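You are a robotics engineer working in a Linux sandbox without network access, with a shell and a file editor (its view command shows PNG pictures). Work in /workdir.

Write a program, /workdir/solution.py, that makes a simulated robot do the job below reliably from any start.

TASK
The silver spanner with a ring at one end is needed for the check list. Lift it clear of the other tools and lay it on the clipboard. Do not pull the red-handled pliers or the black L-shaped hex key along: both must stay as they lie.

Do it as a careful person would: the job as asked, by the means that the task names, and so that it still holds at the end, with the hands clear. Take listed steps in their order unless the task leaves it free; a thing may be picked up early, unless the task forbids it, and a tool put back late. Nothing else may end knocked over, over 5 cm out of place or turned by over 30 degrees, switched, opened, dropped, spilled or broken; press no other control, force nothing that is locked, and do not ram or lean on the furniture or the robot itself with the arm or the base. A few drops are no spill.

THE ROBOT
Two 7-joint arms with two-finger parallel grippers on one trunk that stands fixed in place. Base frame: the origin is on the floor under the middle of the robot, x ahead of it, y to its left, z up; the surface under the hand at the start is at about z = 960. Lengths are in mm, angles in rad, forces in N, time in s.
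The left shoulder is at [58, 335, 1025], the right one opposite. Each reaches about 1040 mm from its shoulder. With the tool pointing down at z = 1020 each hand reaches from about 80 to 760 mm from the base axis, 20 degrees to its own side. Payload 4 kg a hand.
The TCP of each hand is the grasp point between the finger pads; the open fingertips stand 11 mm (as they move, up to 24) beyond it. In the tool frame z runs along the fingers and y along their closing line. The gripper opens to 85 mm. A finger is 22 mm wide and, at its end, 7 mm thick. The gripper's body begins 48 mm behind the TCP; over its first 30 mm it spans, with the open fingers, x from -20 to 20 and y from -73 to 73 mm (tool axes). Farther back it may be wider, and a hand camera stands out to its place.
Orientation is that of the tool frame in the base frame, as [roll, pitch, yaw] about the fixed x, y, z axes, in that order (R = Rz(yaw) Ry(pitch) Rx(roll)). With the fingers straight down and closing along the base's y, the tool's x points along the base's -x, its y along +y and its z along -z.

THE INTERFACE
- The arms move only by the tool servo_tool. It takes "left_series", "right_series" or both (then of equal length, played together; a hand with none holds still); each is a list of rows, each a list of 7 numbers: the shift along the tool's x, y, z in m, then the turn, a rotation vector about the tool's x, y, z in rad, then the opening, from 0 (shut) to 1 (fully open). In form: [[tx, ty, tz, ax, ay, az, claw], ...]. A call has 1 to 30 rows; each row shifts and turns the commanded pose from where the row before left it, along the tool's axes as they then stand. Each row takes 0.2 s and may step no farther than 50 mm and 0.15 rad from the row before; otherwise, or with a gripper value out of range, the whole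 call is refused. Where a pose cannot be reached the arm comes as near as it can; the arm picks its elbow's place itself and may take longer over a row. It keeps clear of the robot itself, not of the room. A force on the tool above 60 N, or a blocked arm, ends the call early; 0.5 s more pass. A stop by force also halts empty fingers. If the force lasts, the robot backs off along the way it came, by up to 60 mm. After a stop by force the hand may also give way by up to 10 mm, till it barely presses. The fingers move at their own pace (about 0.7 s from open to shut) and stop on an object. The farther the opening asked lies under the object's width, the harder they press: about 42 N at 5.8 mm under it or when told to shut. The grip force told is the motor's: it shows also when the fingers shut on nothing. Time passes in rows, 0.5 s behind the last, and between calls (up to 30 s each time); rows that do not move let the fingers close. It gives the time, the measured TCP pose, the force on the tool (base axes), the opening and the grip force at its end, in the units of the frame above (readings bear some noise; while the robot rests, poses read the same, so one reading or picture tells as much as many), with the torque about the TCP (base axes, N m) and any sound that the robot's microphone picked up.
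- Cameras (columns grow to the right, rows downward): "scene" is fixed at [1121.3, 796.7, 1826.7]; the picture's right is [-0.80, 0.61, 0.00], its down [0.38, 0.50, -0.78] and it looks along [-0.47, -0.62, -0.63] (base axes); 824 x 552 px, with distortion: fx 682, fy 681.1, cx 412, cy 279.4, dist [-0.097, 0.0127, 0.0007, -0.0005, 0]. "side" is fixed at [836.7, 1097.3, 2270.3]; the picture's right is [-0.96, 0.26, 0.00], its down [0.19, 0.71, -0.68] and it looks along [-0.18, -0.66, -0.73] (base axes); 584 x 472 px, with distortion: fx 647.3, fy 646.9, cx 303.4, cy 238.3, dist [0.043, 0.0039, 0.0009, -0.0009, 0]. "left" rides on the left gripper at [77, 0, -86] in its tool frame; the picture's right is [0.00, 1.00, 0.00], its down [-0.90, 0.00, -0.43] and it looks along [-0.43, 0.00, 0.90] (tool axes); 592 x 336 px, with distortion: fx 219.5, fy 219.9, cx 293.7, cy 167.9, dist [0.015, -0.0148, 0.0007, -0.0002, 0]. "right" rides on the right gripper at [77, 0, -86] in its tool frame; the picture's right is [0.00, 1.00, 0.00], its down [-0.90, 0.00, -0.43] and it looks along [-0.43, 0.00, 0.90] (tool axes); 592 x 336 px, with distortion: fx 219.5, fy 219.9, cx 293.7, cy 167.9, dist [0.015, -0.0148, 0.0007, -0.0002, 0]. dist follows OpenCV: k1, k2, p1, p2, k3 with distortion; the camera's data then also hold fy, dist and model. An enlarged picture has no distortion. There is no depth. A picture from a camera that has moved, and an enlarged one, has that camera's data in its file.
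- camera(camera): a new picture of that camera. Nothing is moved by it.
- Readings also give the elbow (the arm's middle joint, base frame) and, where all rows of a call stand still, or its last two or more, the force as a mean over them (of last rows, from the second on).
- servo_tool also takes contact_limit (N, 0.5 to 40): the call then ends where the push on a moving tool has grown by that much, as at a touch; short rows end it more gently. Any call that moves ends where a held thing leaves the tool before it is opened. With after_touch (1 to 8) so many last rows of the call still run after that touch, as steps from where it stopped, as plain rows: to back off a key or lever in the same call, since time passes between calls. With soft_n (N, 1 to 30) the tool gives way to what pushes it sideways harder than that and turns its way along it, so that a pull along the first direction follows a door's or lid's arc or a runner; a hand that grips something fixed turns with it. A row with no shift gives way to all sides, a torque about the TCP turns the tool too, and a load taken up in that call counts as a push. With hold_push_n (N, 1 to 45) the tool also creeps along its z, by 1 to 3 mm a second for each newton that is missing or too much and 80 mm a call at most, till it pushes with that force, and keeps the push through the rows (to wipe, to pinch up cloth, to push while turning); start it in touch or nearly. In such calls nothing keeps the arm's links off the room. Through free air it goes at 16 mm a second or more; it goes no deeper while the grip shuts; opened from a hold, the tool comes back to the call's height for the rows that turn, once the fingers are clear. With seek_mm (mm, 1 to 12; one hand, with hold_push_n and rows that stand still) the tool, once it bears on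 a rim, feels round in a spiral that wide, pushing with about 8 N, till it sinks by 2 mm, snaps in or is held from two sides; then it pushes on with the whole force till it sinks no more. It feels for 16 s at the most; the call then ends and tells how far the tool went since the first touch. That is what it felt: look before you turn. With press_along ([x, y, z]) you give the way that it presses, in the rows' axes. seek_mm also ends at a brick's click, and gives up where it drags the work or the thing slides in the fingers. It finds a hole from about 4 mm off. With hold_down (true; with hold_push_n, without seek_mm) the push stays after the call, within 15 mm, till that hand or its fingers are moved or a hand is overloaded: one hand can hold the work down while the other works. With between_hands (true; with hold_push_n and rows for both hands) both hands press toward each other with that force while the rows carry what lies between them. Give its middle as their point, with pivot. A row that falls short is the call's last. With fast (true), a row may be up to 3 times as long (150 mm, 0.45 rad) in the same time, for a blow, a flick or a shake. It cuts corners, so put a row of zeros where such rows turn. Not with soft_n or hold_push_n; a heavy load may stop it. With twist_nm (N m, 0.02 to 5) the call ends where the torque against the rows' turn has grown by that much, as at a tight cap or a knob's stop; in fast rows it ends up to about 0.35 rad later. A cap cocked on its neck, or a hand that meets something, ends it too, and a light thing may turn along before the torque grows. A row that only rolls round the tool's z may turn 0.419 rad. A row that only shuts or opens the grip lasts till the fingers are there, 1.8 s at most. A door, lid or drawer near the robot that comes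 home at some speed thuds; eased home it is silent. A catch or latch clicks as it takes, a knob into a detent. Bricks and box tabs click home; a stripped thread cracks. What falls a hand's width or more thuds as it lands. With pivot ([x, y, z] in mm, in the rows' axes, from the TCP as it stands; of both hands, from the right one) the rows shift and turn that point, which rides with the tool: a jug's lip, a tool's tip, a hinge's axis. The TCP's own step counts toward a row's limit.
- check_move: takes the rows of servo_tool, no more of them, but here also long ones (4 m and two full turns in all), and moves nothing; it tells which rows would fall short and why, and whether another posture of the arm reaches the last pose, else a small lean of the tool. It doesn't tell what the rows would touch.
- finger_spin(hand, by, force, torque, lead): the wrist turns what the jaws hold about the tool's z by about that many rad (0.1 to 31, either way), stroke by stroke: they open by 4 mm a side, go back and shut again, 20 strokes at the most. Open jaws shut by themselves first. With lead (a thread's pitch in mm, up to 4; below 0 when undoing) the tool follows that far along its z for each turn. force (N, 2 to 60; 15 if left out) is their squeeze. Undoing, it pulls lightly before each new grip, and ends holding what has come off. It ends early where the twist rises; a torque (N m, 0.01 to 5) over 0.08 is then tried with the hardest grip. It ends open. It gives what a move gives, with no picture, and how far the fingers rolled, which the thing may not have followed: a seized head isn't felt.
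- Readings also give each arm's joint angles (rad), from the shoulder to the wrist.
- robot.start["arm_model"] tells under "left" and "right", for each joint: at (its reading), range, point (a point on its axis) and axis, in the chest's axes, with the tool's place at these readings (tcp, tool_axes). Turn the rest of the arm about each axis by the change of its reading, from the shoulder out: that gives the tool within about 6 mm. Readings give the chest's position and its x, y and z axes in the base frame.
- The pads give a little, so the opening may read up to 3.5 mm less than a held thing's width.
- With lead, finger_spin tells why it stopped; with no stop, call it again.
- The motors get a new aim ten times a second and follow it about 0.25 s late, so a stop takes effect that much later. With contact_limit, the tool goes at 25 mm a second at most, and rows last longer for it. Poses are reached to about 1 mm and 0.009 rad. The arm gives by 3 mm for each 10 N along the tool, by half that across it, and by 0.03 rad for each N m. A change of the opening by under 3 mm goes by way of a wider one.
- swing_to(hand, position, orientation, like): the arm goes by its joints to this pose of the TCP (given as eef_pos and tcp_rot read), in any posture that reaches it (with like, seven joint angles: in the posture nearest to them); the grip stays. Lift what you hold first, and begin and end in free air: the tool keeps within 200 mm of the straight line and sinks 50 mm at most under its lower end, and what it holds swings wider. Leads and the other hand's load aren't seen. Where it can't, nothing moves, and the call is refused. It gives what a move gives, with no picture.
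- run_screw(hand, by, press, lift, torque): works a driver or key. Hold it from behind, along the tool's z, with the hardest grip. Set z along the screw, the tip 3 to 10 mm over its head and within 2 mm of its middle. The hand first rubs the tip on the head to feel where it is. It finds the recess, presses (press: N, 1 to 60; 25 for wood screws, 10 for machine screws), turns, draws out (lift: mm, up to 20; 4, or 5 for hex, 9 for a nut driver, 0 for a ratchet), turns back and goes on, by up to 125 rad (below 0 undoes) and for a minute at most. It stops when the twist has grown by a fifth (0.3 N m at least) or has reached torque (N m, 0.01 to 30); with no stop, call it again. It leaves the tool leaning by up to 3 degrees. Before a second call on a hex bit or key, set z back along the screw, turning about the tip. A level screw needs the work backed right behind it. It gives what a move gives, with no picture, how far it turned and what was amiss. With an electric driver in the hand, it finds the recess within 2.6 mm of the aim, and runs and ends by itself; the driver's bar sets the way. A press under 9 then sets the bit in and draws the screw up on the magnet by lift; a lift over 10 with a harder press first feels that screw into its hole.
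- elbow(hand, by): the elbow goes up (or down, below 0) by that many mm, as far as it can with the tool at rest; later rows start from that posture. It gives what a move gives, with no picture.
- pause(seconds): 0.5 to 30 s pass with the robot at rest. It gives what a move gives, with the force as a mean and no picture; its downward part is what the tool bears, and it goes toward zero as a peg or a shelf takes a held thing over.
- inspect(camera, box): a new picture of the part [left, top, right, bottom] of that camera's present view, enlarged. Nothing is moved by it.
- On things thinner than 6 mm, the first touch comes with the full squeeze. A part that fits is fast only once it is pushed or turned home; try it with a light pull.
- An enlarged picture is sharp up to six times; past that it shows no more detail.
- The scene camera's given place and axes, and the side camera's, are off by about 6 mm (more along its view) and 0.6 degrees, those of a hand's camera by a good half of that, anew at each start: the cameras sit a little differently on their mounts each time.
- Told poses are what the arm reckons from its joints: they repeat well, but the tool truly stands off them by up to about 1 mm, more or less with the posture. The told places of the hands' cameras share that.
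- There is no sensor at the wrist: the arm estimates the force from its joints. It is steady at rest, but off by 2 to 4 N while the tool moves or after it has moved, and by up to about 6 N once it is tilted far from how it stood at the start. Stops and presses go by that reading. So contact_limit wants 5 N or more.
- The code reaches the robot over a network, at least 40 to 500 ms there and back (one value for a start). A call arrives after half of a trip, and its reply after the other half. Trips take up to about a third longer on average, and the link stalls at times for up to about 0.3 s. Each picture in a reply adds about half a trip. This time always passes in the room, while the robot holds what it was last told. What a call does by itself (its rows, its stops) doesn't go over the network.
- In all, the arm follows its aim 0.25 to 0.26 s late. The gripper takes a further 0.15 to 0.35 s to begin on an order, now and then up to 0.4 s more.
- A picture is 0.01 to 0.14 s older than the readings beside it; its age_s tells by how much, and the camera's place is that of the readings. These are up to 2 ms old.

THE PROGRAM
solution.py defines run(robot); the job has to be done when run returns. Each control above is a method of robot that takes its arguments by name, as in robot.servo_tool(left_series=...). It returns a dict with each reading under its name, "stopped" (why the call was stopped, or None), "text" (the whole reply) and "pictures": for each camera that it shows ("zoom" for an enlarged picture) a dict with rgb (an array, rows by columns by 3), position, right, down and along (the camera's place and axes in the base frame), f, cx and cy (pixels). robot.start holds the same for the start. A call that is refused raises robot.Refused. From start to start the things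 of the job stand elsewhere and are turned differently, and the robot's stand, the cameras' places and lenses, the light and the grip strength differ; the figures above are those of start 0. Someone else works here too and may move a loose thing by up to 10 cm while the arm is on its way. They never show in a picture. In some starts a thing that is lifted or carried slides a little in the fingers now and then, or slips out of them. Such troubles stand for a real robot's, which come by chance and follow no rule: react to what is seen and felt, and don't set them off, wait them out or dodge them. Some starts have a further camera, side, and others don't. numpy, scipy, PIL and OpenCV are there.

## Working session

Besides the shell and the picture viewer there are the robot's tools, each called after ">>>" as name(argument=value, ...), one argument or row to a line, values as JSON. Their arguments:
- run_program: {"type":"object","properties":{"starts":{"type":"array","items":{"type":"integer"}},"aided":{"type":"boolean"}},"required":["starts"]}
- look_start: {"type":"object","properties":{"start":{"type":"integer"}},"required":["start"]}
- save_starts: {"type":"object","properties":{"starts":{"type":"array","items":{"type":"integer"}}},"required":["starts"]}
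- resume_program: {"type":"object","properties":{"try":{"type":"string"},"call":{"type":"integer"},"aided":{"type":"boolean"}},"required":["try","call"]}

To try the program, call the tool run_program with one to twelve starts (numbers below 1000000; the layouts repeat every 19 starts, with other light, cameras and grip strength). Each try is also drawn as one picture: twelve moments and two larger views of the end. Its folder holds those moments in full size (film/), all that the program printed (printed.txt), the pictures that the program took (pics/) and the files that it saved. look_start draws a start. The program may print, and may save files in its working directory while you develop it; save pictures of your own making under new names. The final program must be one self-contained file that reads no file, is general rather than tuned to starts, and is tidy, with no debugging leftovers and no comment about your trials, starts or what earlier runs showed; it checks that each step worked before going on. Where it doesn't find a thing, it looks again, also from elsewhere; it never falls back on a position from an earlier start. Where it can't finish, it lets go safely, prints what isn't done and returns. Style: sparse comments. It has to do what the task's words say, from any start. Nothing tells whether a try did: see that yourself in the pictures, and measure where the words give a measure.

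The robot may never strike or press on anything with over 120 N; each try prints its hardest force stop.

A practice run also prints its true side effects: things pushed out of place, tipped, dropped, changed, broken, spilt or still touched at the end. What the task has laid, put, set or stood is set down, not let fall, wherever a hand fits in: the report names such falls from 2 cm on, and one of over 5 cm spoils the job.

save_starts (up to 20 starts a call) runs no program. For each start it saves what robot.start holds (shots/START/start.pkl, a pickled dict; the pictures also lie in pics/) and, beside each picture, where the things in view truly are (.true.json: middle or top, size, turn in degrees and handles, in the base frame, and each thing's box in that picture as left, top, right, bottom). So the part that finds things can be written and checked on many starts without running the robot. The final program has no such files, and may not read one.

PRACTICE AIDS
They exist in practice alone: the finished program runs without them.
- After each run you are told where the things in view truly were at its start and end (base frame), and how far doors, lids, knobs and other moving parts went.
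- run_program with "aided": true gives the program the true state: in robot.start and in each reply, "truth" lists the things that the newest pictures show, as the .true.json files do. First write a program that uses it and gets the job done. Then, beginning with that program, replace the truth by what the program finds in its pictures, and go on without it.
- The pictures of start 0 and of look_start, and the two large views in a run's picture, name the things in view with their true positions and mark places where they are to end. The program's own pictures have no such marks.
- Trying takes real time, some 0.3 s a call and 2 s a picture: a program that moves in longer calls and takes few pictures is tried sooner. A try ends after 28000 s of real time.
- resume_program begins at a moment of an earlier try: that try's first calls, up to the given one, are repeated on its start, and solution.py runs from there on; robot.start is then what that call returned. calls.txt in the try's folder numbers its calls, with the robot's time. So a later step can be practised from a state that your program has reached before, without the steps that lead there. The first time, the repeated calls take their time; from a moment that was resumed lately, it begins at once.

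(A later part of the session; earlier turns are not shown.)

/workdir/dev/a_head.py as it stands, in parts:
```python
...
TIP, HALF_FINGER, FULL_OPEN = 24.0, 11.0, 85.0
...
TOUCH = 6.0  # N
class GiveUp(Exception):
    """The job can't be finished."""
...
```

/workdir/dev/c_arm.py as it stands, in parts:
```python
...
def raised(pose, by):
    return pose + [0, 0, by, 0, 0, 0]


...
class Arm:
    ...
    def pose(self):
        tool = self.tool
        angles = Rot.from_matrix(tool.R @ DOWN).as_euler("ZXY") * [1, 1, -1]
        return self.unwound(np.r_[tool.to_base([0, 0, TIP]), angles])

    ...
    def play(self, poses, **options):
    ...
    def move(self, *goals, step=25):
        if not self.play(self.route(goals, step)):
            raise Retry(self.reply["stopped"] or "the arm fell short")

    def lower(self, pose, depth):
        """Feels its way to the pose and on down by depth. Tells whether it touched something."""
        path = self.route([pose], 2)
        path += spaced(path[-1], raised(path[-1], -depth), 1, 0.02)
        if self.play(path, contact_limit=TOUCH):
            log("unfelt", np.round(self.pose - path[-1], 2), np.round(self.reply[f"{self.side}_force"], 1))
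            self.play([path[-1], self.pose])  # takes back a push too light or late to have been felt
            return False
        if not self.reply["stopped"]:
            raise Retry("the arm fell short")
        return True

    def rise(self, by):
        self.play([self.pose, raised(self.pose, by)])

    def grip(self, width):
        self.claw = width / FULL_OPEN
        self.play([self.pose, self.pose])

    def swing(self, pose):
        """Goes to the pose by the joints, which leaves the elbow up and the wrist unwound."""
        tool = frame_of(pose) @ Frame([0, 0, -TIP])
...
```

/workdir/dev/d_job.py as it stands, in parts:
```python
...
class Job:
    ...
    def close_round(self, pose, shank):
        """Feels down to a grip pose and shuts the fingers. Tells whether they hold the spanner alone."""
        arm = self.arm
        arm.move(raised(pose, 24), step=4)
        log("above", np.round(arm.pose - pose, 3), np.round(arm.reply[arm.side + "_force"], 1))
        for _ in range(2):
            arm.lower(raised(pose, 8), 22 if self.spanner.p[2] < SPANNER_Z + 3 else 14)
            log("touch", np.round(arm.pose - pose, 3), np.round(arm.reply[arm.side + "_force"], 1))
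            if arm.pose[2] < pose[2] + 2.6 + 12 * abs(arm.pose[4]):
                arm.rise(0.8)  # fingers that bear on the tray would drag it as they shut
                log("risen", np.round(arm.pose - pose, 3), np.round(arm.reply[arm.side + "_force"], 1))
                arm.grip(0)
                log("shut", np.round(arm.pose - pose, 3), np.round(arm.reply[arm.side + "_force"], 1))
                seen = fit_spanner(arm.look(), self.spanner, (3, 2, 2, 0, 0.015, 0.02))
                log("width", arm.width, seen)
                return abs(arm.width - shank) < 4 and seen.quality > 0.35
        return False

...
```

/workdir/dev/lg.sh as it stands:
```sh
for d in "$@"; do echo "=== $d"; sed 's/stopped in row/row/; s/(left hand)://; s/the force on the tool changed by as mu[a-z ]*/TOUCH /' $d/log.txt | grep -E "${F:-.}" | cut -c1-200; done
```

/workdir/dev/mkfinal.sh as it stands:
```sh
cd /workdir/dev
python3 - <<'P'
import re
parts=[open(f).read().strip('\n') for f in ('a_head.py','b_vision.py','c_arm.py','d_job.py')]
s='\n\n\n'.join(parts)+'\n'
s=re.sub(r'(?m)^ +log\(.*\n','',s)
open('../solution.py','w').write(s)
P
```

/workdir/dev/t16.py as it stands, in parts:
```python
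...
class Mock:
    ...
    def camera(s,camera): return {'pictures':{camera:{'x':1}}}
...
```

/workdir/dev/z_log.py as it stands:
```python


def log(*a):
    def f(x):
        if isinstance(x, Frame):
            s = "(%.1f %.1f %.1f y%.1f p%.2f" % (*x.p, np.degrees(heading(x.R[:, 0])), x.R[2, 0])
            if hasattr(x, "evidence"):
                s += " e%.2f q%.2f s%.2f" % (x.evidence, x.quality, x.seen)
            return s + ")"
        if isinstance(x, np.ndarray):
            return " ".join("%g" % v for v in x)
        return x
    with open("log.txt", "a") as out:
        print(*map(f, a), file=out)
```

```bash
cd /workdir && cat > dev/y_drag.py <<'E'


def _truth(self):
    c = self.robot.camera(camera=self.arm.side)
    T = {t["name"]: t for t in c.get("truth", [])}
    return " ".join("%s %g,%g" % (n[:3], *T[n]["centre"][:2]) for n in ("pliers", "hex key", "blue carry tray") if n in T)


def _probe(self, pose, shank):
    """Practice only."""
    arm = self.arm
    width = arm.claw * FULL_OPEN
    toward = self.spanner.R[:, 1] * np.sign(self.spanner.R[2, 2])
    log("X start", _truth(self))
    for offset, rise in CASES:
        p = pose + np.r_[offset * toward, 0, 0, 0]
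        arm.move(raised(p, 24), step=4)
        arm.lower(raised(p, 8), 22)
        a = (np.round((arm.pose - pose)[:3] @ toward, 1), np.round(arm.pose[2] - pose[2], 1), np.round(arm.pose[4], 3))
        down = _truth(self)
        arm.rise(rise)
        f = arm.reply[arm.side + "_force"][2]
        arm.grip(0)
        log("X", offset, rise, "at", *a, "Fz", f, "| down", down, "| shut", _truth(self))
        arm.rise(1 - min(rise, 0))
        arm.grip(width)
    raise GiveUp("probe over")
Job.close_round = _probe
E
cd dev; cat a_head.py b_vision.py c_arm.py d_job.py y_drag.py z_log.py > ../solution.py; echo 'CASES=[(0,.8),(0,.8),(0,.8),(1,.8),(2,.8),(3,.8),(4,.8),(5,.8),(6,.8)]' >> ../solution.py
```

```text
(no output)
```

>>> run_program(
  starts=[118,103],
  aided=true,
)

```text
start 118: the program ran to its end; ended at 168 s after 114 calls; force stops 0; side effects: none; picture: runs/023_start118/film.png
truly, at the start (base frame, mm): spanner middle [768.0, -293.0, 968.0], turned -45.0 degrees; clipboard middle [642.0, 37.0, 969.0], turned -40.0 degrees; pliers middle [795.0, -267.0, 972.0], turned -45.0 degrees; hex key middle [736.0, -324.0, 966.0], turned -45.0 degrees; blue parts bin middle [631.0, 179.0, 1413.0], turned -45.0 degrees; top tool cabinet drawer middle [673.0, -176.0, 872.0], slid to 0.0 (shut 0.0, open 375.0); blue carry tray middle [768.0, -292.0, 972.0], turned -45.0 degrees
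truly, at the end (base frame, mm): spanner middle [772.0, -291.0, 968.0], turned -43.0 degrees; clipboard middle [642.0, 37.0, 969.0], turned -40.0 degrees; pliers middle [795.0, -267.0, 972.0], turned -45.0 degrees; hex key middle [736.0, -325.0, 966.0], turned -45.0 degrees; top tool cabinet drawer middle [673.0, -176.0, 872.0], slid to 0.0 (shut 0.0, open 375.0); blue carry tray middle [768.0, -292.0, 972.0], turned -45.0 degrees
truly, parts that move: top tool cabinet drawer slides from 0 (shut) to 375 (open) mm: 0 at the start, 0 to 0 on the way, 0 at the end; second tool cabinet drawer slides from 0 (shut) to 375 (open) mm: 0 at the start, 0 to 0 on the way, 0 at the end; third tool cabinet drawer slides from 0 (shut) to 375 (open) mm: 0 at the start, 0 to 0 on the way, 0 at the end; fourth tool cabinet drawer slides from 0 (shut) to 375 (open) mm: 0 at the start, 0 to 0 on the way, 0 at the end
Not done, the spanner isn't known to lie on the clipboard: probe over.

start 103: the program ran to its end; ended at 161 s after 113 calls; force stops 0; side effects: none; picture: runs/023_start103/film.png
truly, at the start (base frame, mm): spanner middle [403.0, 92.0, 968.0], turned -135.0 degrees; clipboard middle [658.0, 226.0, 969.0], turned -128.0 degrees; pliers middle [428.0, 65.0, 972.0], turned -135.0 degrees; hex key middle [371.0, 124.0, 966.0], turned -135.0 degrees; blue carry tray middle [403.0, 92.0, 972.0], turned -135.0 degrees; green parts bin middle [575.0, -94.0, 1413.0], turned -135.0 degrees; top tool cabinet drawer middle [531.0, 176.0, 872.0], slid to 0.0 (shut 0.0, open 375.0); second tool cabinet drawer middle [531.0, 176.0, 779.0], slid to 0.0 (shut 0.0, open 375.0); black parts bin middle [730.0, 62.0, 1413.0], turned -135.0 degrees
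truly, at the end (base frame, mm): spanner middle [407.0, 87.0, 968.0], turned -134.0 degrees; clipboard middle [658.0, 226.0, 969.0], turned -128.0 degrees; pliers middle [431.0, 63.0, 972.0], turned -134.0 degrees; hex key middle [372.0, 122.0, 966.0], turned -134.0 degrees; blue carry tray middle [405.0, 90.0, 972.0], turned -134.0 degrees; top tool cabinet drawer middle [531.0, 176.0, 872.0], slid to 0.0 (shut 0.0, open 375.0)
truly, parts that move: top tool cabinet drawer slides from 0 (shut) to 375 (open) mm: 0 at the start, 0 to 0 on the way, 0 at the end; second tool cabinet drawer slides from 0 (shut) to 375 (open) mm: 0 at the start, 0 to 0 on the way, 0 at the end; third tool cabinet drawer slides from 0 (shut) to 375 (open) mm: 0 at the start, 0 to 0 on the way, 0 at the end; fourth tool cabinet drawer slides from 0 (shut) to 375 (open) mm: 0 at the start, 0 to 0 on the way, 0 at the end
Not done, the spanner isn't known to lie on the clipboard: probe over.
```

```bash
cd /workdir && F='^X|plan' sh dev/lg.sh $(ls -d runs/* | tail -2); cd dev; cat a_head.py b_vision.py c_arm.py d_job.py y_drag.py z_log.py > ../solution.py; echo 'CASES=[(0,.8),(0,0.3),(0,0),(0,-0.5),(0,-1),(0,-2),(0,-3)]' >> ../solution.py
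```

```text
=== runs/023_start103
plan 1 0 0 place 31.0
X start pli 428,65 hex 371,124 blu 403,92
X 0 0.8 at -0.5 0.6 0.0 Fz 0.6 | down pli 428,65 hex 371,124 blu 403,92 | shut pli 428,65 hex 371,124 blu 403,92
X 0 0.8 at -0.5 0.5 0.0 Fz -0.3 | down pli 428,65 hex 371,124 blu 403,92 | shut pli 428,65 hex 371,124 blu 403,92
X 0 0.8 at -0.7 0.8 -0.002 Fz 0.2 | down pli 428,65 hex 371,124 blu 403,92 | shut pli 428,65 hex 371,124 blu 403,92
X 1 0.8 at 1.5 0.6 -0.002 Fz -0.6 | down pli 428,65 hex 371,124 blu 403,92 | shut pli 428,65 hex 371,124 blu 403,92
X 2 0.8 at 2.4 0.5 -0.002 Fz -0.3 | down pli 428,65 hex 371,124 blu 403,92 | shut pli 428,65 hex 371,124 blu 403,92
X 3 0.8 at 3.7 0.6 -0.002 Fz -0.3 | down pli 428,65 hex 371,124 blu 403,92 | shut pli 428,65 hex 371,124 blu 403,92
X 4 0.8 at 3.8 0.6 -0.002 Fz 0.8 | down pli 430,64 hex 372,123 blu 404,91 | shut pli 430,64 hex 372,123 blu 404,91
X 5 0.8 at 5.2 0.6 -0.002 Fz -0.2 | down pli 430,64 hex 372,123 blu 404,91 | shut pli 430,64 hex 372,123 blu 404,91
X 6 0.8 at 5.8 0.5 0.0 Fz 0.0 | down pli 430,64 hex 372,122 blu 405,90 | shut pli 430,64 hex 372,122 blu 405,90
=== runs/023_start118
plan 1 0 0.35 place 29.0
X start pli 795,-267 hex 736,-324 blu 768,-292
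X 0 0.8 at -1.0 0.3 -0.001 Fz 1.6 | down pli 795,-267 hex 736,-324 blu 768,-292 | shut pli 795,-267 hex 736,-324 blu 768,-292
X 0 0.8 at -0.5 0.4 -0.001 Fz 0.2 | down pli 795,-267 hex 736,-324 blu 768,-292 | shut pli 795,-267 hex 736,-324 blu 768,-292
X 0 0.8 at 0.4 0.2 0.0 Fz 1.7 | down pli 795,-267 hex 736,-324 blu 768,-292 | shut pli 795,-267 hex 736,-324 blu 768,-292
X 1 0.8 at 2.0 0.2 0.001 Fz 0.6 | down pli 795,-267 hex 736,-324 blu 768,-292 | shut pli 795,-267 hex 736,-324 blu 768,-292
X 2 0.8 at 1.3 0.1 -0.001 Fz 0.5 | down pli 795,-267 hex 736,-324 blu 768,-292 | shut pli 795,-267 hex 736,-325 blu 768,-292
X 3 0.8 at 3.8 0.3 0.003 Fz -0.5 | down pli 795,-267 hex 736,-325 blu 768,-292 | shut pli 795,-267 hex 736,-325 blu 768,-292
X 4 0.8 at 4.2 0.2 -0.0 Fz 0.4 | down pli 795,-267 hex 736,-325 blu 768,-292 | shut pli 795,-267 hex 736,-325 blu 768,-292
X 5 0.8 at 5.0 0.1 -0.0 Fz 0.5 | down pli 795,-267 hex 736,-325 blu 768,-292 | shut pli 795,-267 hex 736,-325 blu 768,-292
X 6 0.8 at 4.7 0.1 0.002 Fz 0.6 | down pli 795,-267 hex 736,-324 blu 768,-292 | shut pli 795,-267 hex 736,-325 blu 768,-292
```

>>> run_program(
  starts=[118,103],
  aided=true,
)

```text
start 118: the program ran to its end; ended at 147 s after 93 calls; force stops 0; side effects: none; picture: runs/024_start118/film.png
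truly, at the start (base frame, mm): spanner middle [768.0, -293.0, 968.0], turned -45.0 degrees; clipboard middle [642.0, 37.0, 969.0], turned -40.0 degrees; pliers middle [795.0, -267.0, 972.0], turned -45.0 degrees; hex key middle [736.0, -324.0, 966.0], turned -45.0 degrees; blue parts bin middle [631.0, 179.0, 1413.0], turned -45.0 degrees; top tool cabinet drawer middle [673.0, -176.0, 872.0], slid to 0.0 (shut 0.0, open 375.0); blue carry tray middle [768.0, -292.0, 972.0], turned -45.0 degrees
truly, at the end (base frame, mm): spanner middle [769.0, -294.0, 968.0], turned -44.0 degrees; clipboard middle [642.0, 37.0, 969.0], turned -40.0 degrees; pliers middle [796.0, -266.0, 972.0], turned -44.0 degrees; hex key middle [739.0, -323.0, 966.0], turned -45.0 degrees; top tool cabinet drawer middle [673.0, -176.0, 872.0], slid to 0.0 (shut 0.0, open 375.0); blue carry tray middle [769.0, -291.0, 972.0], turned -45.0 degrees
truly, parts that move: top tool cabinet drawer slides from 0 (shut) to 375 (open) mm: 0 at the start, 0 to 0 on the way, 0 at the end; second tool cabinet drawer slides from 0 (shut) to 375 (open) mm: 0 at the start, 0 to 0 on the way, 0 at the end; third tool cabinet drawer slides from 0 (shut) to 375 (open) mm: 0 at the start, 0 to 0 on the way, 0 at the end; fourth tool cabinet drawer slides from 0 (shut) to 375 (open) mm: 0 at the start, 0 to 0 on the way, 0 at the end
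Not done, the spanner isn't known to lie on the clipboard: probe over.

start 103: the program ran to its end; ended at 134 s after 93 calls; force stops 0; side effects: none; picture: runs/024_start103/film.png
truly, at the start (base frame, mm): spanner middle [403.0, 92.0, 968.0], turned -135.0 degrees; clipboard middle [658.0, 226.0, 969.0], turned -128.0 degrees; pliers middle [428.0, 65.0, 972.0], turned -135.0 degrees; hex key middle [371.0, 124.0, 966.0], turned -135.0 degrees; blue carry tray middle [403.0, 92.0, 972.0], turned -135.0 degrees; green parts bin middle [575.0, -94.0, 1413.0], turned -135.0 degrees; top tool cabinet drawer middle [531.0, 176.0, 872.0], slid to 0.0 (shut 0.0, open 375.0); second tool cabinet drawer middle [531.0, 176.0, 779.0], slid to 0.0 (shut 0.0, open 375.0); black parts bin middle [730.0, 62.0, 1413.0], turned -135.0 degrees
truly, at the end (base frame, mm): spanner middle [403.0, 91.0, 968.0], turned -135.0 degrees; clipboard middle [658.0, 226.0, 969.0], turned -128.0 degrees; pliers middle [435.0, 59.0, 972.0], turned -134.0 degrees; hex key middle [379.0, 115.0, 966.0], turned -136.0 degrees; blue carry tray middle [409.0, 86.0, 972.0], turned -135.0 degrees; top tool cabinet drawer middle [531.0, 176.0, 872.0], slid to 0.0 (shut 0.0, open 375.0)
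truly, parts that move: top tool cabinet drawer slides from 0 (shut) to 375 (open) mm: 0 at the start, 0 to 0 on the way, 0 at the end; second tool cabinet drawer slides from 0 (shut) to 375 (open) mm: 0 at the start, 0 to 0 on the way, 0 at the end; third tool cabinet drawer slides from 0 (shut) to 375 (open) mm: 0 at the start, 0 to 0 on the way, 0 at the end; fourth tool cabinet drawer slides from 0 (shut) to 375 (open) mm: 0 at the start, 0 to 0 on the way, 0 at the end
Not done, the spanner isn't known to lie on the clipboard: probe over.
```

```bash
cd /workdir && F='^X|plan' sh dev/lg.sh $(ls -d runs/* | tail -2); sh dev/mkfinal.sh
```

```text
=== runs/024_start103
plan 1 0 0 place 31.0
X start pli 428,65 hex 371,124 blu 403,92
X 0 0.8 at -0.2 0.5 0.001 Fz -0.4 | down pli 428,65 hex 371,124 blu 403,92 | shut pli 428,65 hex 371,124 blu 403,92
X 0 0.3 at -0.6 0.6 -0.004 Fz 0.9 | down pli 428,65 hex 371,124 blu 403,92 | shut pli 428,65 hex 371,124 blu 403,92
X 0 0 at -0.2 0.5 -0.0 Fz 1.1 | down pli 428,65 hex 371,124 blu 403,92 | shut pli 429,65 hex 371,123 blu 404,91
X 0 -0.5 at -0.2 0.6 -0.001 Fz 0.5 | down pli 429,65 hex 371,123 blu 404,91 | shut pli 430,64 hex 373,122 blu 405,90
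X 0 -1 at 0.9 0.4 0.0 Fz 3.1 | down pli 430,64 hex 373,122 blu 405,90 | shut pli 433,62 hex 375,120 blu 407,88
X 0 -2 at 0.0 0.7 -0.002 Fz 4.6 | down pli 433,62 hex 375,120 blu 407,88 | shut pli 432,63 hex 374,121 blu 406,89
X 0 -3 at 0.1 0.6 0.004 Fz 5.9 | down pli 432,63 hex 374,121 blu 406,89 | shut pli 435,59 hex 379,115 blu 409,86
=== runs/024_start118
plan 1 0 0.35 place 29.0
X start pli 795,-267 hex 736,-324 blu 768,-292
X 0 0.8 at 0.0 0.4 0.001 Fz 1.7 | down pli 795,-267 hex 736,-324 blu 768,-292 | shut pli 795,-267 hex 736,-324 blu 768,-292
X 0 0.3 at 1.1 0.1 -0.002 Fz 0.6 | down pli 795,-267 hex 736,-324 blu 768,-292 | shut pli 795,-267 hex 736,-324 blu 768,-292
X 0 0 at -0.3 0.4 0.001 Fz 2.5 | down pli 795,-267 hex 736,-324 blu 768,-292 | shut pli 795,-267 hex 736,-324 blu 768,-292
X 0 -0.5 at 0.3 0.3 -0.001 Fz 3.3 | down pli 795,-267 hex 736,-324 blu 768,-292 | shut pli 795,-267 hex 736,-324 blu 768,-292
X 0 -1 at 0.4 0.2 0.001 Fz 2.8 | down pli 795,-267 hex 736,-324 blu 768,-292 | shut pli 796,-266 hex 739,-323 blu 770,-291
X 0 -2 at -0.1 0.1 0.003 Fz 2.1 | down pli 796,-265 hex 739,-323 blu 769,-291 | shut pli 798,-264 hex 742,-321 blu 771,-289
X 0 -3 at 0.0 0.2 -0.003 Fz 3.8 | down pli 798,-264 hex 742,-321 blu 772,-289 | shut pli 796,-266 hex 739,-323 blu 769,-291
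```

```bash
cd /workdir && python3 - <<'E'
def edit(p,pairs):
    s=open(p).read()
    for old,new in pairs:
        assert s.count(old)==1,old
        s=s.replace(old,new)
    open(p,'w').write(s)
edit('dev/c_arm.py',[('''        if self.play(path, contact_limit=TOUCH):
            log("unfelt", np.round(self.pose - path[-1], 2), np.round(self.reply[f"{self.side}_force"], 1))
            self.play([path[-1], self.pose])  # takes back a push too light or late to have been felt
            return False
''','''        if self.play(path, contact_limit=TOUCH):
            return False
'''),
('''    def rise(self, by):
        self.play([self.pose, raised(self.pose, by)])
''','''    def rise(self, by):
        """Lifts the fingertips off what they bear on. The arm's give may swallow the first steps."""
        goal = self.pose[2] + by
        for _ in range(8):
            self.play([self.pose, raised(self.pose, goal - self.pose[2])])
            log("rise", round(self.pose[2] - goal + by, 2))
            if self.pose[2] > goal - 0.3:
                return
''')])
edit('dev/d_job.py',[("arm.rise(0.8)  #","arm.rise(0.9)  #")])
edit('dev/y_drag.py',[('''        arm.rise(rise)
''','''        arm.play([arm.pose, raised(arm.pose, rise)])
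        log("X pressed", round(arm.pose[2] - pose[2], 2))
        arm.rise(0.9)
        log("X off", round(arm.pose[2] - pose[2], 2))
'''),('''        arm.rise(1 - min(rise, 0))
''','')])
E
cd dev; cat a_head.py b_vision.py c_arm.py d_job.py y_drag.py z_log.py > ../solution.py; echo 'CASES=[(0,0),(0,-0.5),(0,-1),(0,-2),(0,-3),(0,-4)]' >> ../solution.py; python3 -m py_compile ../solution.py && echo ok
```

```text
ok
```

>>> run_program(
  starts=[118,103],
  aided=true,
)

```text
start 118: the program ran to its end; ended at 143 s after 102 calls; force stops 0; side effects: none; picture: runs/025_start118/film.png
truly, at the start (base frame, mm): spanner middle [768.0, -293.0, 968.0], turned -45.0 degrees; clipboard middle [642.0, 37.0, 969.0], turned -40.0 degrees; pliers middle [795.0, -267.0, 972.0], turned -45.0 degrees; hex key middle [736.0, -324.0, 966.0], turned -45.0 degrees; blue parts bin middle [631.0, 179.0, 1413.0], turned -45.0 degrees; top tool cabinet drawer middle [673.0, -176.0, 872.0], slid to 0.0 (shut 0.0, open 375.0); blue carry tray middle [768.0, -292.0, 972.0], turned -45.0 degrees
truly, at the end (base frame, mm): spanner middle [768.0, -293.0, 968.0], turned -45.0 degrees; clipboard middle [642.0, 37.0, 969.0], turned -40.0 degrees; pliers middle [795.0, -267.0, 972.0], turned -45.0 degrees; hex key middle [736.0, -324.0, 966.0], turned -45.0 degrees; top tool cabinet drawer middle [673.0, -176.0, 872.0], slid to 0.0 (shut 0.0, open 375.0); blue carry tray middle [768.0, -292.0, 972.0], turned -45.0 degrees
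truly, parts that move: top tool cabinet drawer slides from 0 (shut) to 375 (open) mm: 0 at the start, 0 to 0 on the way, 0 at the end; second tool cabinet drawer slides from 0 (shut) to 375 (open) mm: 0 at the start, 0 to 0 on the way, 0 at the end; third tool cabinet drawer slides from 0 (shut) to 375 (open) mm: 0 at the start, 0 to 0 on the way, 0 at the end; fourth tool cabinet drawer slides from 0 (shut) to 375 (open) mm: 0 at the start, 0 to 0 on the way, 0 at the end
Not done, the spanner isn't known to lie on the clipboard: probe over.

start 103: the program ran to its end; ended at 135 s after 98 calls; force stops 0; side effects: none; picture: runs/025_start103/film.png
truly, at the start (base frame, mm): spanner middle [403.0, 92.0, 968.0], turned -135.0 degrees; clipboard middle [658.0, 226.0, 969.0], turned -128.0 degrees; pliers middle [428.0, 65.0, 972.0], turned -135.0 degrees; hex key middle [371.0, 124.0, 966.0], turned -135.0 degrees; blue carry tray middle [403.0, 92.0, 972.0], turned -135.0 degrees; green parts bin middle [575.0, -94.0, 1413.0], turned -135.0 degrees; top tool cabinet drawer middle [531.0, 176.0, 872.0], slid to 0.0 (shut 0.0, open 375.0); second tool cabinet drawer middle [531.0, 176.0, 779.0], slid to 0.0 (shut 0.0, open 375.0); black parts bin middle [730.0, 62.0, 1413.0], turned -135.0 degrees
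truly, at the end (base frame, mm): spanner middle [403.0, 92.0, 968.0], turned -135.0 degrees; clipboard middle [658.0, 226.0, 969.0], turned -128.0 degrees; pliers middle [428.0, 65.0, 972.0], turned -135.0 degrees; hex key middle [371.0, 124.0, 966.0], turned -135.0 degrees; blue carry tray middle [403.0, 92.0, 972.0], turned -135.0 degrees; top tool cabinet drawer middle [531.0, 176.0, 872.0], slid to 0.0 (shut 0.0, open 375.0)
truly, parts that move: top tool cabinet drawer slides from 0 (shut) to 375 (open) mm: 0 at the start, 0 to 0 on the way, 0 at the end; second tool cabinet drawer slides from 0 (shut) to 375 (open) mm: 0 at the start, 0 to 0 on the way, 0 at the end; third tool cabinet drawer slides from 0 (shut) to 375 (open) mm: 0 at the start, 0 to 0 on the way, 0 at the end; fourth tool cabinet drawer slides from 0 (shut) to 375 (open) mm: 0 at the start, 0 to 0 on the way, 0 at the end
Not done, the spanner isn't known to lie on the clipboard: probe over.
```

```bash
cd /workdir && for d in $(ls -d runs/* | tail -2); do echo $d; grep -E '^X|^rise' $d/log.txt | tr '\n' ';' | sed 's/X pressed/\npressed/g'; echo; done; sh dev/mkfinal.sh
```

```text
runs/025_start103
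X start pli 428,65 hex 371,124 blu 403,92;
pressed 0.6;rise 1.0;X off 1.6;X 0 0 at 0.1 0.6 -0.003 Fz 0.1 | down pli 428,65 hex 371,124 blu 403,92 | shut pli 428,65 hex 371,124 blu 403,92;
pressed 0.7;rise 0.0;rise 1.0;X off 1.7;X 0 -0.5 at 0.3 0.7 0.005 Fz -0.4 | down pli 428,65 hex 371,124 blu 403,92 | shut pli 428,65 hex 371,124 blu 403,92;
pressed 0.8;rise 0.0;rise 0.6;X off 1.4;X 0 -1 at 0.7 0.8 -0.002 Fz -1.0 | down pli 428,65 hex 371,124 blu 403,92 | shut pli 428,65 hex 371,124 blu 403,92;
pressed 0.4;rise 0.0;rise 0.0;rise 1.3;X off 1.7;X 0 -2 at -0.2 0.4 -0.002 Fz -0.1 | down pli 428,65 hex 371,124 blu 403,92 | shut pli 428,65 hex 371,124 blu 403,92;
pressed 0.4;rise 0.0;rise 0.1;rise 0.1;rise 0.1;rise 1.5;X off 1.9;X 0 -3 at 0.9 0.5 -0.002 Fz 0.0 | down pli 428,65 hex 371,124 blu 403,92 | shut pli 428,65 hex 371,124 blu 403,92;
pressed 0.4;rise -0.0;rise -0.0;rise 0.1;rise 0.1;rise 0.1;rise 1.2;X off 1.6;X 0 -4 at -0.3 0.5 -0.0 Fz -0.3 | down pli 428,65 hex 371,124 blu 403,92 | shut pli 428,65 hex 371,124 blu 403,92;
runs/025_start118
X start pli 795,-267 hex 736,-324 blu 768,-292;
pressed 0.41;rise 0.6;rise 0.7;X off 1.11;X 0 0 at 0.4 0.4 0.001 Fz 1.0 | down pli 795,-267 hex 736,-324 blu 768,-292 | shut pli 795,-267 hex 736,-324 blu 768,-292;
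pressed 0.27;rise -0.0;rise 0.6;rise 1.0;X off 1.27;X 0 -0.5 at 0.5 0.3 0.001 Fz -0.5 | down pli 795,-267 hex 736,-324 blu 768,-292 | shut pli 795,-267 hex 736,-324 blu 768,-292;
pressed 0.27;rise -0.1;rise 0.5;rise 0.9;X off 1.17;X 0 -1 at 0.2 0.2 0.001 Fz 1.4 | down pli 795,-267 hex 736,-324 blu 768,-292 | shut pli 795,-267 hex 736,-324 blu 768,-292;
pressed 0.38;rise -0.02;rise -0.02;rise 0.08;rise 0.88;X off 1.27;X 0 -2 at 0.2 0.5 0.001 Fz 0.5 | down pli 795,-267 hex 736,-324 blu 768,-292 | shut pli 795,-267 hex 736,-324 blu 768,-292;
pressed 0.3;rise 0.0;rise 0.0;rise -0.02;rise -0.02;rise 0.68;X off 0.98;X 0 -3 at 0.1 0.3 -0.001 Fz 0.2 | down pli 795,-267 hex 736,-324 blu 768,-292 | shut pli 795,-267 hex 736,-324 blu 768,-292;
pressed 0.4;rise 0.0;rise 0.0;rise -0.02;rise -0.02;rise -0.02;rise 0.88;X off 1.28;X 0 -4 at -0.2 0.4 -0.001 Fz 1.3 | down pli 795,-267 hex 736,-324 blu 768,-292 | shut pli 795,-267 hex 736,-324 blu 768,-292;
```

```bash
cd /workdir && sh dev/mkfinal.sh && cp solution.py dev/final_v3.py && python3 -m py_compile solution.py && grep -cE "open\(|pickle|truth|[^.]log\(|probe|CASES" solution.py; awk 'length>120' solution.py | wc -l; diff dev/final_v2.py solution.py; md5sum solution.py
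```

```text
0
0
524c524,529
<         self.play([self.pose, raised(self.pose, by)])
---
>         """Lifts the fingertips off what they bear on. The arm's give may swallow the first steps."""
>         goal = self.pose[2] + by
>         for _ in range(8):
>             self.play([self.pose, raised(self.pose, goal - self.pose[2])])
>             if self.pose[2] > goal - 0.3:
>                 return
773c778
<             touched = arm.lower(raised(pose, 8), 14)
---
>             arm.lower(raised(pose, 8), 22 if self.spanner.p[2] < SPANNER_Z + 3 else 14)
775,776c780
<                 # Fingers that bear on the tray, even too lightly to be felt, would drag it as they shut.
<                 arm.rise(0.8 if touched else 3.5)
---
>                 arm.rise(0.9)  # fingers that bear on the tray would drag it as they shut
96c2dfce022c781cbfa55754da61b7c7  solution.py
```

>>> run_program(
  starts=[120,121,122,123,124,125,126,127,128,137],
)

```text
start 120: the program ran to its end; ended at 91 s after 56 calls; force stops 0; side effects: none; picture: runs/026_start120/film.png
truly, at the start (base frame, mm): spanner middle [376.0, 8.0, 968.0], turned -135.0 degrees; clipboard middle [653.0, 182.0, 969.0], turned -35.0 degrees; pliers middle [402.0, -18.0, 972.0], turned -135.0 degrees; hex key middle [344.0, 40.0, 966.0], turned -135.0 degrees; blue carry tray middle [376.0, 8.0, 972.0], turned -135.0 degrees; green parts bin middle [575.0, -94.0, 1413.0], turned -135.0 degrees; top tool cabinet drawer middle [531.0, 176.0, 872.0], slid to 0.0 (shut 0.0, open 375.0)
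truly, at the end (base frame, mm): spanner middle [641.0, 187.0, 968.0], turned -151.0 degrees; clipboard middle [653.0, 182.0, 969.0], turned -35.0 degrees; pliers middle [402.0, -18.0, 972.0], turned -135.0 degrees; hex key middle [344.0, 40.0, 966.0], turned -135.0 degrees; blue carry tray middle [376.0, 8.0, 972.0], turned -135.0 degrees; top tool cabinet drawer middle [531.0, 176.0, 872.0], slid to 0.0 (shut 0.0, open 375.0); green parts bin middle [575.0, -94.0, 1413.0], turned -135.0 degrees; second tool cabinet drawer middle [531.0, 176.0, 779.0], slid to 0.0 (shut 0.0, open 375.0)
truly, parts that move: top tool cabinet drawer slides from 0 (shut) to 375 (open) mm: 0 at the start, 0 to 0 on the way, 0 at the end; second tool cabinet drawer slides from 0 (shut) to 375 (open) mm: 0 at the start, 0 to 0 on the way, 0 at the end; third tool cabinet drawer slides from 0 (shut) to 375 (open) mm: 0 at the start, 0 to 0 on the way, 0 at the end; fourth tool cabinet drawer slides from 0 (shut) to 375 (open) mm: 0 at the start, 0 to 0 on the way, 0 at the end
The spanner lies on the clipboard.

start 121: the program ran to its end; ended at 97 s after 56 calls; force stops 0; side effects: none; picture: runs/026_start121/film.png
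truly, at the start (base frame, mm): spanner middle [428.0, 61.0, 968.0], turned -135.0 degrees; clipboard middle [671.0, 272.0, 969.0], turned 140.0 degrees; pliers middle [454.0, 34.0, 972.0], turned -135.0 degrees; hex key middle [397.0, 93.0, 966.0], turned -135.0 degrees; blue carry tray middle [429.0, 61.0, 972.0], turned -135.0 degrees; green parts bin middle [610.0, -59.0, 1413.0], turned -135.0 degrees; top tool cabinet drawer middle [567.0, 211.0, 872.0], slid to 0.0 (shut 0.0, open 375.0); second tool cabinet drawer middle [567.0, 211.0, 779.0], slid to 0.0 (shut 0.0, open 375.0)
truly, at the end (base frame, mm): spanner middle [668.0, 267.0, 968.0], turned -135.0 degrees; clipboard middle [671.0, 272.0, 969.0], turned 140.0 degrees; pliers middle [454.0, 34.0, 972.0], turned -135.0 degrees; hex key middle [397.0, 93.0, 966.0], turned -135.0 degrees; blue carry tray middle [429.0, 61.0, 972.0], turned -135.0 degrees; top tool cabinet drawer middle [567.0, 211.0, 872.0], slid to 0.0 (shut 0.0, open 375.0)
truly, parts that move: top tool cabinet drawer slides from 0 (shut) to 375 (open) mm: 0 at the start, 0 to 0 on the way, 0 at the end; second tool cabinet drawer slides from 0 (shut) to 375 (open) mm: 0 at the start, 0 to 0 on the way, 0 at the end; third tool cabinet drawer slides from 0 (shut) to 375 (open) mm: 0 at the start, 0 to 0 on the way, 0 at the end; fourth tool cabinet drawer slides from 0 (shut) to 375 (open) mm: 0 at the start, 0 to 0 on the way, 0 at the end
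The spanner lies on the clipboard.

start 122: the program ran to its end; ended at 115 s after 56 calls; force stops 0; side effects: none; picture: runs/026_start122/film.png
truly, at the start (base frame, mm): spanner middle [403.0, 92.0, 968.0], turned -135.0 degrees; clipboard middle [658.0, 226.0, 969.0], turned -128.0 degrees; pliers middle [428.0, 65.0, 972.0], turned -135.0 degrees; hex key middle [371.0, 124.0, 966.0], turned -135.0 degrees; blue carry tray middle [403.0, 92.0, 972.0], turned -135.0 degrees; push-in hose coupling middle [538.0, -97.0, 1368.0], turned 130.0 degrees; push-in hose coupling middle [558.0, -77.0, 1368.0], turned 137.0 degrees; push-in hose coupling middle [575.0, -134.0, 1368.0], turned 130.0 degrees; push-in hose coupling middle [595.0, -114.0, 1368.0], turned 145.0 degrees; green parts bin middle [575.0, -94.0, 1413.0], turned -135.0 degrees; top tool cabinet drawer middle [531.0, 176.0, 872.0], slid to 0.0 (shut 0.0, open 375.0); blue barrel cap middle [696.0, 63.0, 1369.0], turned 135.0 degrees; blue barrel cap middle [734.0, 25.0, 1369.0], turned 135.0 degrees; blue barrel cap middle [727.0, 98.0, 1369.0], turned 135.0 degrees; second tool cabinet drawer middle [531.0, 176.0, 779.0], slid to 0.0 (shut 0.0, open 375.0); black parts bin middle [730.0, 62.0, 1413.0], turned -135.0 degrees
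truly, at the end (base frame, mm): spanner middle [663.0, 229.0, 968.0], turned -151.0 degrees; clipboard middle [658.0, 226.0, 969.0], turned -128.0 degrees; pliers middle [428.0, 65.0, 972.0], turned -135.0 degrees; hex key middle [371.0, 124.0, 966.0], turned -135.0 degrees; blue carry tray middle [403.0, 92.0, 972.0], turned -135.0 degrees; top tool cabinet drawer middle [531.0, 176.0, 872.0], slid to 0.0 (shut 0.0, open 375.0); push-in hose coupling middle [538.0, -97.0, 1368.0], turned 130.0 degrees; push-in hose coupling middle [558.0, -77.0, 1368.0], turned 137.0 degrees; push-in hose coupling middle [575.0, -134.0, 1368.0], turned 130.0 degrees; push-in hose coupling middle [595.0, -114.0, 1368.0], turned 145.0 degrees
truly, parts that move: top tool cabinet drawer slides from 0 (shut) to 375 (open) mm: 0 at the start, 0 to 0 on the way, 0 at the end; second tool cabinet drawer slides from 0 (shut) to 375 (open) mm: 0 at the start, 0 to 0 on the way, 0 at the end; third tool cabinet drawer slides from 0 (shut) to 375 (open) mm: 0 at the start, 0 to 0 on the way, 0 at the end; fourth tool cabinet drawer slides from 0 (shut) to 375 (open) mm: 0 at the start, 0 to 0 on the way, 0 at the end
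The spanner lies on the clipboard.

start 123: the program ran to its end; ended at 116 s after 61 calls; force stops 0; side effects: none; picture: runs/026_start123/film.png
truly, at the start (base frame, mm): spanner middle [397.0, 98.0, 968.0], turned -135.0 degrees; clipboard middle [670.0, 193.0, 969.0], turned 33.0 degrees; pliers middle [422.0, 71.0, 972.0], turned -135.0 degrees; hex key middle [365.0, 130.0, 966.0], turned -135.0 degrees; blue carry tray middle [397.0, 98.0, 972.0], turned -135.0 degrees; green parts bin middle [575.0, -94.0, 1413.0], turned -135.0 degrees; top tool cabinet drawer middle [531.0, 176.0, 872.0], slid to 0.0 (shut 0.0, open 375.0); blue barrel cap middle [696.0, 63.0, 1369.0], turned 135.0 degrees; blue barrel cap middle [734.0, 25.0, 1369.0], turned 135.0 degrees; black parts bin middle [730.0, 62.0, 1413.0], turned -135.0 degrees
truly, at the end (base frame, mm): spanner middle [660.0, 192.0, 968.0], turned -150.0 degrees; clipboard middle [670.0, 193.0, 969.0], turned 33.0 degrees; pliers middle [422.0, 71.0, 972.0], turned -135.0 degrees; hex key middle [365.0, 130.0, 966.0], turned -135.0 degrees; blue carry tray middle [397.0, 98.0, 972.0], turned -135.0 degrees; top tool cabinet drawer middle [531.0, 176.0, 872.0], slid to 0.0 (shut 0.0, open 375.0); green parts bin middle [575.0, -94.0, 1413.0], turned -135.0 degrees
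truly, parts that move: top tool cabinet drawer slides from 0 (shut) to 375 (open) mm: 0 at the start, 0 to 0 on the way, 0 at the end; second tool cabinet drawer slides from 0 (shut) to 375 (open) mm: 0 at the start, 0 to 0 on the way, 0 at the end; third tool cabinet drawer slides from 0 (shut) to 375 (open) mm: 0 at the start, 0 to 0 on the way, 0 at the end; fourth tool cabinet drawer slides from 0 (shut) to 375 (open) mm: 0 at the start, 0 to 0 on the way, 0 at the end
The spanner lies on the clipboard.

start 124: the program ran to its end; ended at 91 s after 55 calls; force stops 0; side effects: none; picture: runs/026_start124/film.png
truly, at the start (base frame, mm): spanner middle [494.0, 1.0, 968.0], turned -135.0 degrees; clipboard middle [695.0, 209.0, 969.0], turned -164.0 degrees; pliers middle [520.0, -26.0, 972.0], turned -135.0 degrees; hex key middle [462.0, 33.0, 966.0], turned -135.0 degrees; blue carry tray middle [495.0, 1.0, 972.0], turned -135.0 degrees; green parts bin middle [575.0, -94.0, 1413.0], turned -135.0 degrees; top tool cabinet drawer middle [531.0, 176.0, 872.0], slid to 0.0 (shut 0.0, open 375.0); blue barrel cap middle [696.0, 63.0, 1369.0], turned 135.0 degrees; blue barrel cap middle [734.0, 25.0, 1369.0], turned 135.0 degrees
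truly, at the end (base frame, mm): spanner middle [697.0, 224.0, 968.0], turned -104.0 degrees; clipboard middle [695.0, 209.0, 969.0], turned -164.0 degrees; pliers middle [520.0, -26.0, 972.0], turned -135.0 degrees; hex key middle [462.0, 33.0, 966.0], turned -135.0 degrees; blue carry tray middle [495.0, 1.0, 972.0], turned -135.0 degrees; top tool cabinet drawer middle [531.0, 176.0, 872.0], slid to 0.0 (shut 0.0, open 375.0); green parts bin middle [575.0, -94.0, 1413.0], turned -135.0 degrees
truly, parts that move: top tool cabinet drawer slides from 0 (shut) to 375 (open) mm: 0 at the start, 0 to 0 on the way, 0 at the end; second tool cabinet drawer slides from 0 (shut) to 375 (open) mm: 0 at the start, 0 to 0 on the way, 0 at the end; third tool cabinet drawer slides from 0 (shut) to 375 (open) mm: 0 at the start, 0 to 0 on the way, 0 at the end; fourth tool cabinet drawer slides from 0 (shut) to 375 (open) mm: 0 at the start, 0 to 0 on the way, 0 at the end
The spanner lies on the clipboard.

start 125: the program ran to its end; ended at 102 s after 55 calls; force stops 0; side effects: none; picture: runs/026_start125/film.png
truly, at the start (base frame, mm): spanner middle [491.0, 4.0, 968.0], turned -135.0 degrees; clipboard middle [750.0, 206.0, 969.0], turned -122.0 degrees; pliers middle [516.0, -23.0, 972.0], turned -135.0 degrees; hex key middle [459.0, 36.0, 966.0], turned -135.0 degrees; blue carry tray middle [491.0, 4.0, 972.0], turned -135.0 degrees; push-in hose coupling middle [538.0, -97.0, 1368.0], turned 130.0 degrees; blue barrel cap middle [696.0, 63.0, 1369.0], turned 135.0 degrees; green parts bin middle [575.0, -94.0, 1413.0], turned -135.0 degrees; top tool cabinet drawer middle [531.0, 176.0, 872.0], slid to 0.0 (shut 0.0, open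 375.0); blue barrel cap middle [727.0, 98.0, 1369.0], turned 135.0 degrees
truly, at the end (base frame, mm): spanner middle [746.0, 215.0, 968.0], turned -90.0 degrees; clipboard middle [750.0, 206.0, 969.0], turned -122.0 degrees; pliers middle [516.0, -23.0, 972.0], turned -135.0 degrees; hex key middle [459.0, 36.0, 966.0], turned -135.0 degrees; blue carry tray middle [491.0, 4.0, 972.0], turned -135.0 degrees; top tool cabinet drawer middle [531.0, 176.0, 872.0], slid to 0.0 (shut 0.0, open 375.0); push-in hose coupling middle [538.0, -97.0, 1368.0], turned 130.0 degrees
truly, parts that move: top tool cabinet drawer slides from 0 (shut) to 375 (open) mm: 0 at the start, 0 to 0 on the way, 0 at the end; second tool cabinet drawer slides from 0 (shut) to 375 (open) mm: 0 at the start, 0 to 0 on the way, 0 at the end; third tool cabinet drawer slides from 0 (shut) to 375 (open) mm: 0 at the start, 0 to 0 on the way, 0 at the end; fourth tool cabinet drawer slides from 0 (shut) to 375 (open) mm: 0 at the start, 0 to 0 on the way, 0 at the end
The spanner lies on the clipboard.

start 126: the program ran to its end; ended at 104 s after 55 calls; force stops 0; side effects: none; picture: runs/026_start126/film.png
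truly, at the start (base frame, mm): spanner middle [399.0, 166.0, 968.0], turned -135.0 degrees; clipboard middle [673.0, 347.0, 969.0], turned 135.0 degrees; pliers middle [425.0, 139.0, 972.0], turned -135.0 degrees; hex key middle [368.0, 198.0, 966.0], turned -135.0 degrees; blue carry tray middle [400.0, 166.0, 972.0], turned -135.0 degrees; green parts bin middle [575.0, -23.0, 1413.0], turned -135.0 degrees; top tool cabinet drawer middle [531.0, 247.0, 872.0], slid to 0.0 (shut 0.0, open 375.0)
truly, at the end (base frame, mm): spanner middle [691.0, 363.0, 968.0], turned -135.0 degrees; clipboard middle [673.0, 347.0, 969.0], turned 135.0 degrees; pliers middle [425.0, 139.0, 972.0], turned -135.0 degrees; hex key middle [368.0, 198.0, 966.0], turned -135.0 degrees; blue carry tray middle [400.0, 166.0, 972.0], turned -135.0 degrees; top tool cabinet drawer middle [531.0, 247.0, 872.0], slid to 0.0 (shut 0.0, open 375.0)
truly, parts that move: top tool cabinet drawer slides from 0 (shut) to 375 (open) mm: 0 at the start, 0 to 0 on the way, 0 at the end; second tool cabinet drawer slides from 0 (shut) to 375 (open) mm: 0 at the start, 0 to 0 on the way, 0 at the end; third tool cabinet drawer slides from 0 (shut) to 375 (open) mm: 0 at the start, 0 to 0 on the way, 0 at the end; fourth tool cabinet drawer slides from 0 (shut) to 375 (open) mm: 0 at the start, 0 to 0 on the way, 0 at the end
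The spanner lies on the clipboard.

start 127: the program ran to its end; ended at 100 s after 56 calls; force stops 0; side effects: none; picture: runs/026_start127/film.png
truly, at the start (base frame, mm): spanner middle [486.0, 8.0, 968.0], turned -135.0 degrees; clipboard middle [654.0, 207.0, 969.0], turned 40.0 degrees; pliers middle [512.0, -18.0, 972.0], turned -135.0 degrees; hex key middle [455.0, 40.0, 966.0], turned -135.0 degrees; blue carry tray middle [487.0, 8.0, 972.0], turned -135.0 degrees; green parts bin middle [575.0, -94.0, 1413.0], turned -135.0 degrees; top tool cabinet drawer middle [531.0, 176.0, 872.0], slid to 0.0 (shut 0.0, open 375.0)
truly, at the end (base frame, mm): spanner middle [660.0, 205.0, 968.0], turned -120.0 degrees; clipboard middle [654.0, 207.0, 969.0], turned 40.0 degrees; pliers middle [512.0, -18.0, 972.0], turned -135.0 degrees; hex key middle [455.0, 40.0, 966.0], turned -135.0 degrees; blue carry tray middle [487.0, 8.0, 972.0], turned -135.0 degrees; top tool cabinet drawer middle [531.0, 176.0, 872.0], slid to 0.0 (shut 0.0, open 375.0); green parts bin middle [575.0, -94.0, 1413.0], turned -135.0 degrees
truly, parts that move: top tool cabinet drawer slides from 0 (shut) to 375 (open) mm: 0 at the start, 0 to 0 on the way, 0 at the end; second tool cabinet drawer slides from 0 (shut) to 375 (open) mm: 0 at the start, 0 to 0 on the way, 0 at the end; third tool cabinet drawer slides from 0 (shut) to 375 (open) mm: 0 at the start, 0 to 0 on the way, 0 at the end; fourth tool cabinet drawer slides from 0 (shut) to 375 (open) mm: 0 at the start, 0 to 0 on the way, 0 at the end
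The spanner lies on the clipboard.

start 128: the program ran to its end; ended at 89 s after 54 calls; force stops 0; side effects: none; picture: runs/026_start128/film.png
truly, at the start (base frame, mm): spanner middle [416.0, 49.0, 968.0], turned -135.0 degrees; clipboard middle [705.0, 183.0, 969.0], turned -116.0 degrees; pliers middle [442.0, 22.0, 972.0], turned -135.0 degrees; hex key middle [385.0, 81.0, 966.0], turned -135.0 degrees; blue carry tray middle [417.0, 49.0, 972.0], turned -135.0 degrees; push-in hose coupling middle [610.0, -98.0, 1368.0], turned 130.0 degrees; push-in hose coupling middle [573.0, -62.0, 1368.0], turned 130.0 degrees; top tool cabinet drawer middle [567.0, 211.0, 872.0], slid to 0.0 (shut 0.0, open 375.0)
truly, at the end (base frame, mm): spanner middle [702.0, 183.0, 968.0], turned -90.0 degrees; clipboard middle [705.0, 183.0, 969.0], turned -115.0 degrees; pliers middle [442.0, 22.0, 972.0], turned -135.0 degrees; hex key middle [385.0, 81.0, 966.0], turned -135.0 degrees; blue carry tray middle [417.0, 49.0, 972.0], turned -135.0 degrees; top tool cabinet drawer middle [567.0, 211.0, 872.0], slid to 0.0 (shut 0.0, open 375.0); push-in hose coupling middle [610.0, -98.0, 1368.0], turned 130.0 degrees; push-in hose coupling middle [573.0, -62.0, 1368.0], turned 130.0 degrees
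truly, parts that move: top tool cabinet drawer slides from 0 (shut) to 375 (open) mm: 0 at the start, 0 to 0 on the way, 0 at the end; second tool cabinet drawer slides from 0 (shut) to 375 (open) mm: 0 at the start, 0 to 0 on the way, 0 at the end; third tool cabinet drawer slides from 0 (shut) to 375 (open) mm: 0 at the start, 0 to 0 on the way, 0 at the end; fourth tool cabinet drawer slides from 0 (shut) to 375 (open) mm: 0 at the start, 0 to 0 on the way, 0 at the end
The spanner lies on the clipboard.

start 137: the program ran to its end; ended at 97 s after 55 calls; force stops 0; side effects: none; picture: runs/026_start137/film.png
truly, at the start (base frame, mm): spanner middle [768.0, -293.0, 968.0], turned -45.0 degrees; clipboard middle [642.0, 37.0, 969.0], turned -40.0 degrees; pliers middle [795.0, -267.0, 972.0], turned -45.0 degrees; hex key middle [736.0, -324.0, 966.0], turned -45.0 degrees; silver piston middle [610.0, 144.0, 1373.0], turned -135.0 degrees; silver piston middle [631.0, 179.0, 1373.0], turned -135.0 degrees; blue parts bin middle [631.0, 179.0, 1413.0], turned -45.0 degrees; silver piston middle [653.0, 214.0, 1373.0], turned -135.0 degrees; blue barrel cap middle [751.0, 20.0, 1369.0], turned -135.0 degrees; blue barrel cap middle [785.0, -11.0, 1369.0], turned -135.0 degrees; blue barrel cap middle [792.0, 61.0, 1369.0], turned -135.0 degrees; top tool cabinet drawer middle [673.0, -176.0, 872.0], slid to 0.0 (shut 0.0, open 375.0); black parts bin middle [787.0, 23.0, 1413.0], turned -45.0 degrees; blue barrel cap middle [823.0, 27.0, 1369.0], turned -135.0 degrees
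truly, at the end (base frame, mm): spanner middle [623.0, 22.0, 968.0], turned -15.0 degrees; clipboard middle [642.0, 37.0, 969.0], turned -40.0 degrees; pliers middle [795.0, -267.0, 972.0], turned -45.0 degrees; hex key middle [736.0, -324.0, 966.0], turned -45.0 degrees; silver piston middle [610.0, 144.0, 1373.0], turned -135.0 degrees; silver piston middle [631.0, 179.0, 1373.0], turned -135.0 degrees
truly, parts that move: top tool cabinet drawer slides from 0 (shut) to 375 (open) mm: 0 at the start, 0 to 0 on the way, 0 at the end; second tool cabinet drawer slides from 0 (shut) to 375 (open) mm: 0 at the start, 0 to 0 on the way, 0 at the end; third tool cabinet drawer slides from 0 (shut) to 375 (open) mm: 0 at the start, 0 to 0 on the way, 0 at the end; fourth tool cabinet drawer slides from 0 (shut) to 375 (open) mm: 0 at the start, 0 to 0 on the way, 0 at the end
The spanner lies on the clipboard.
```

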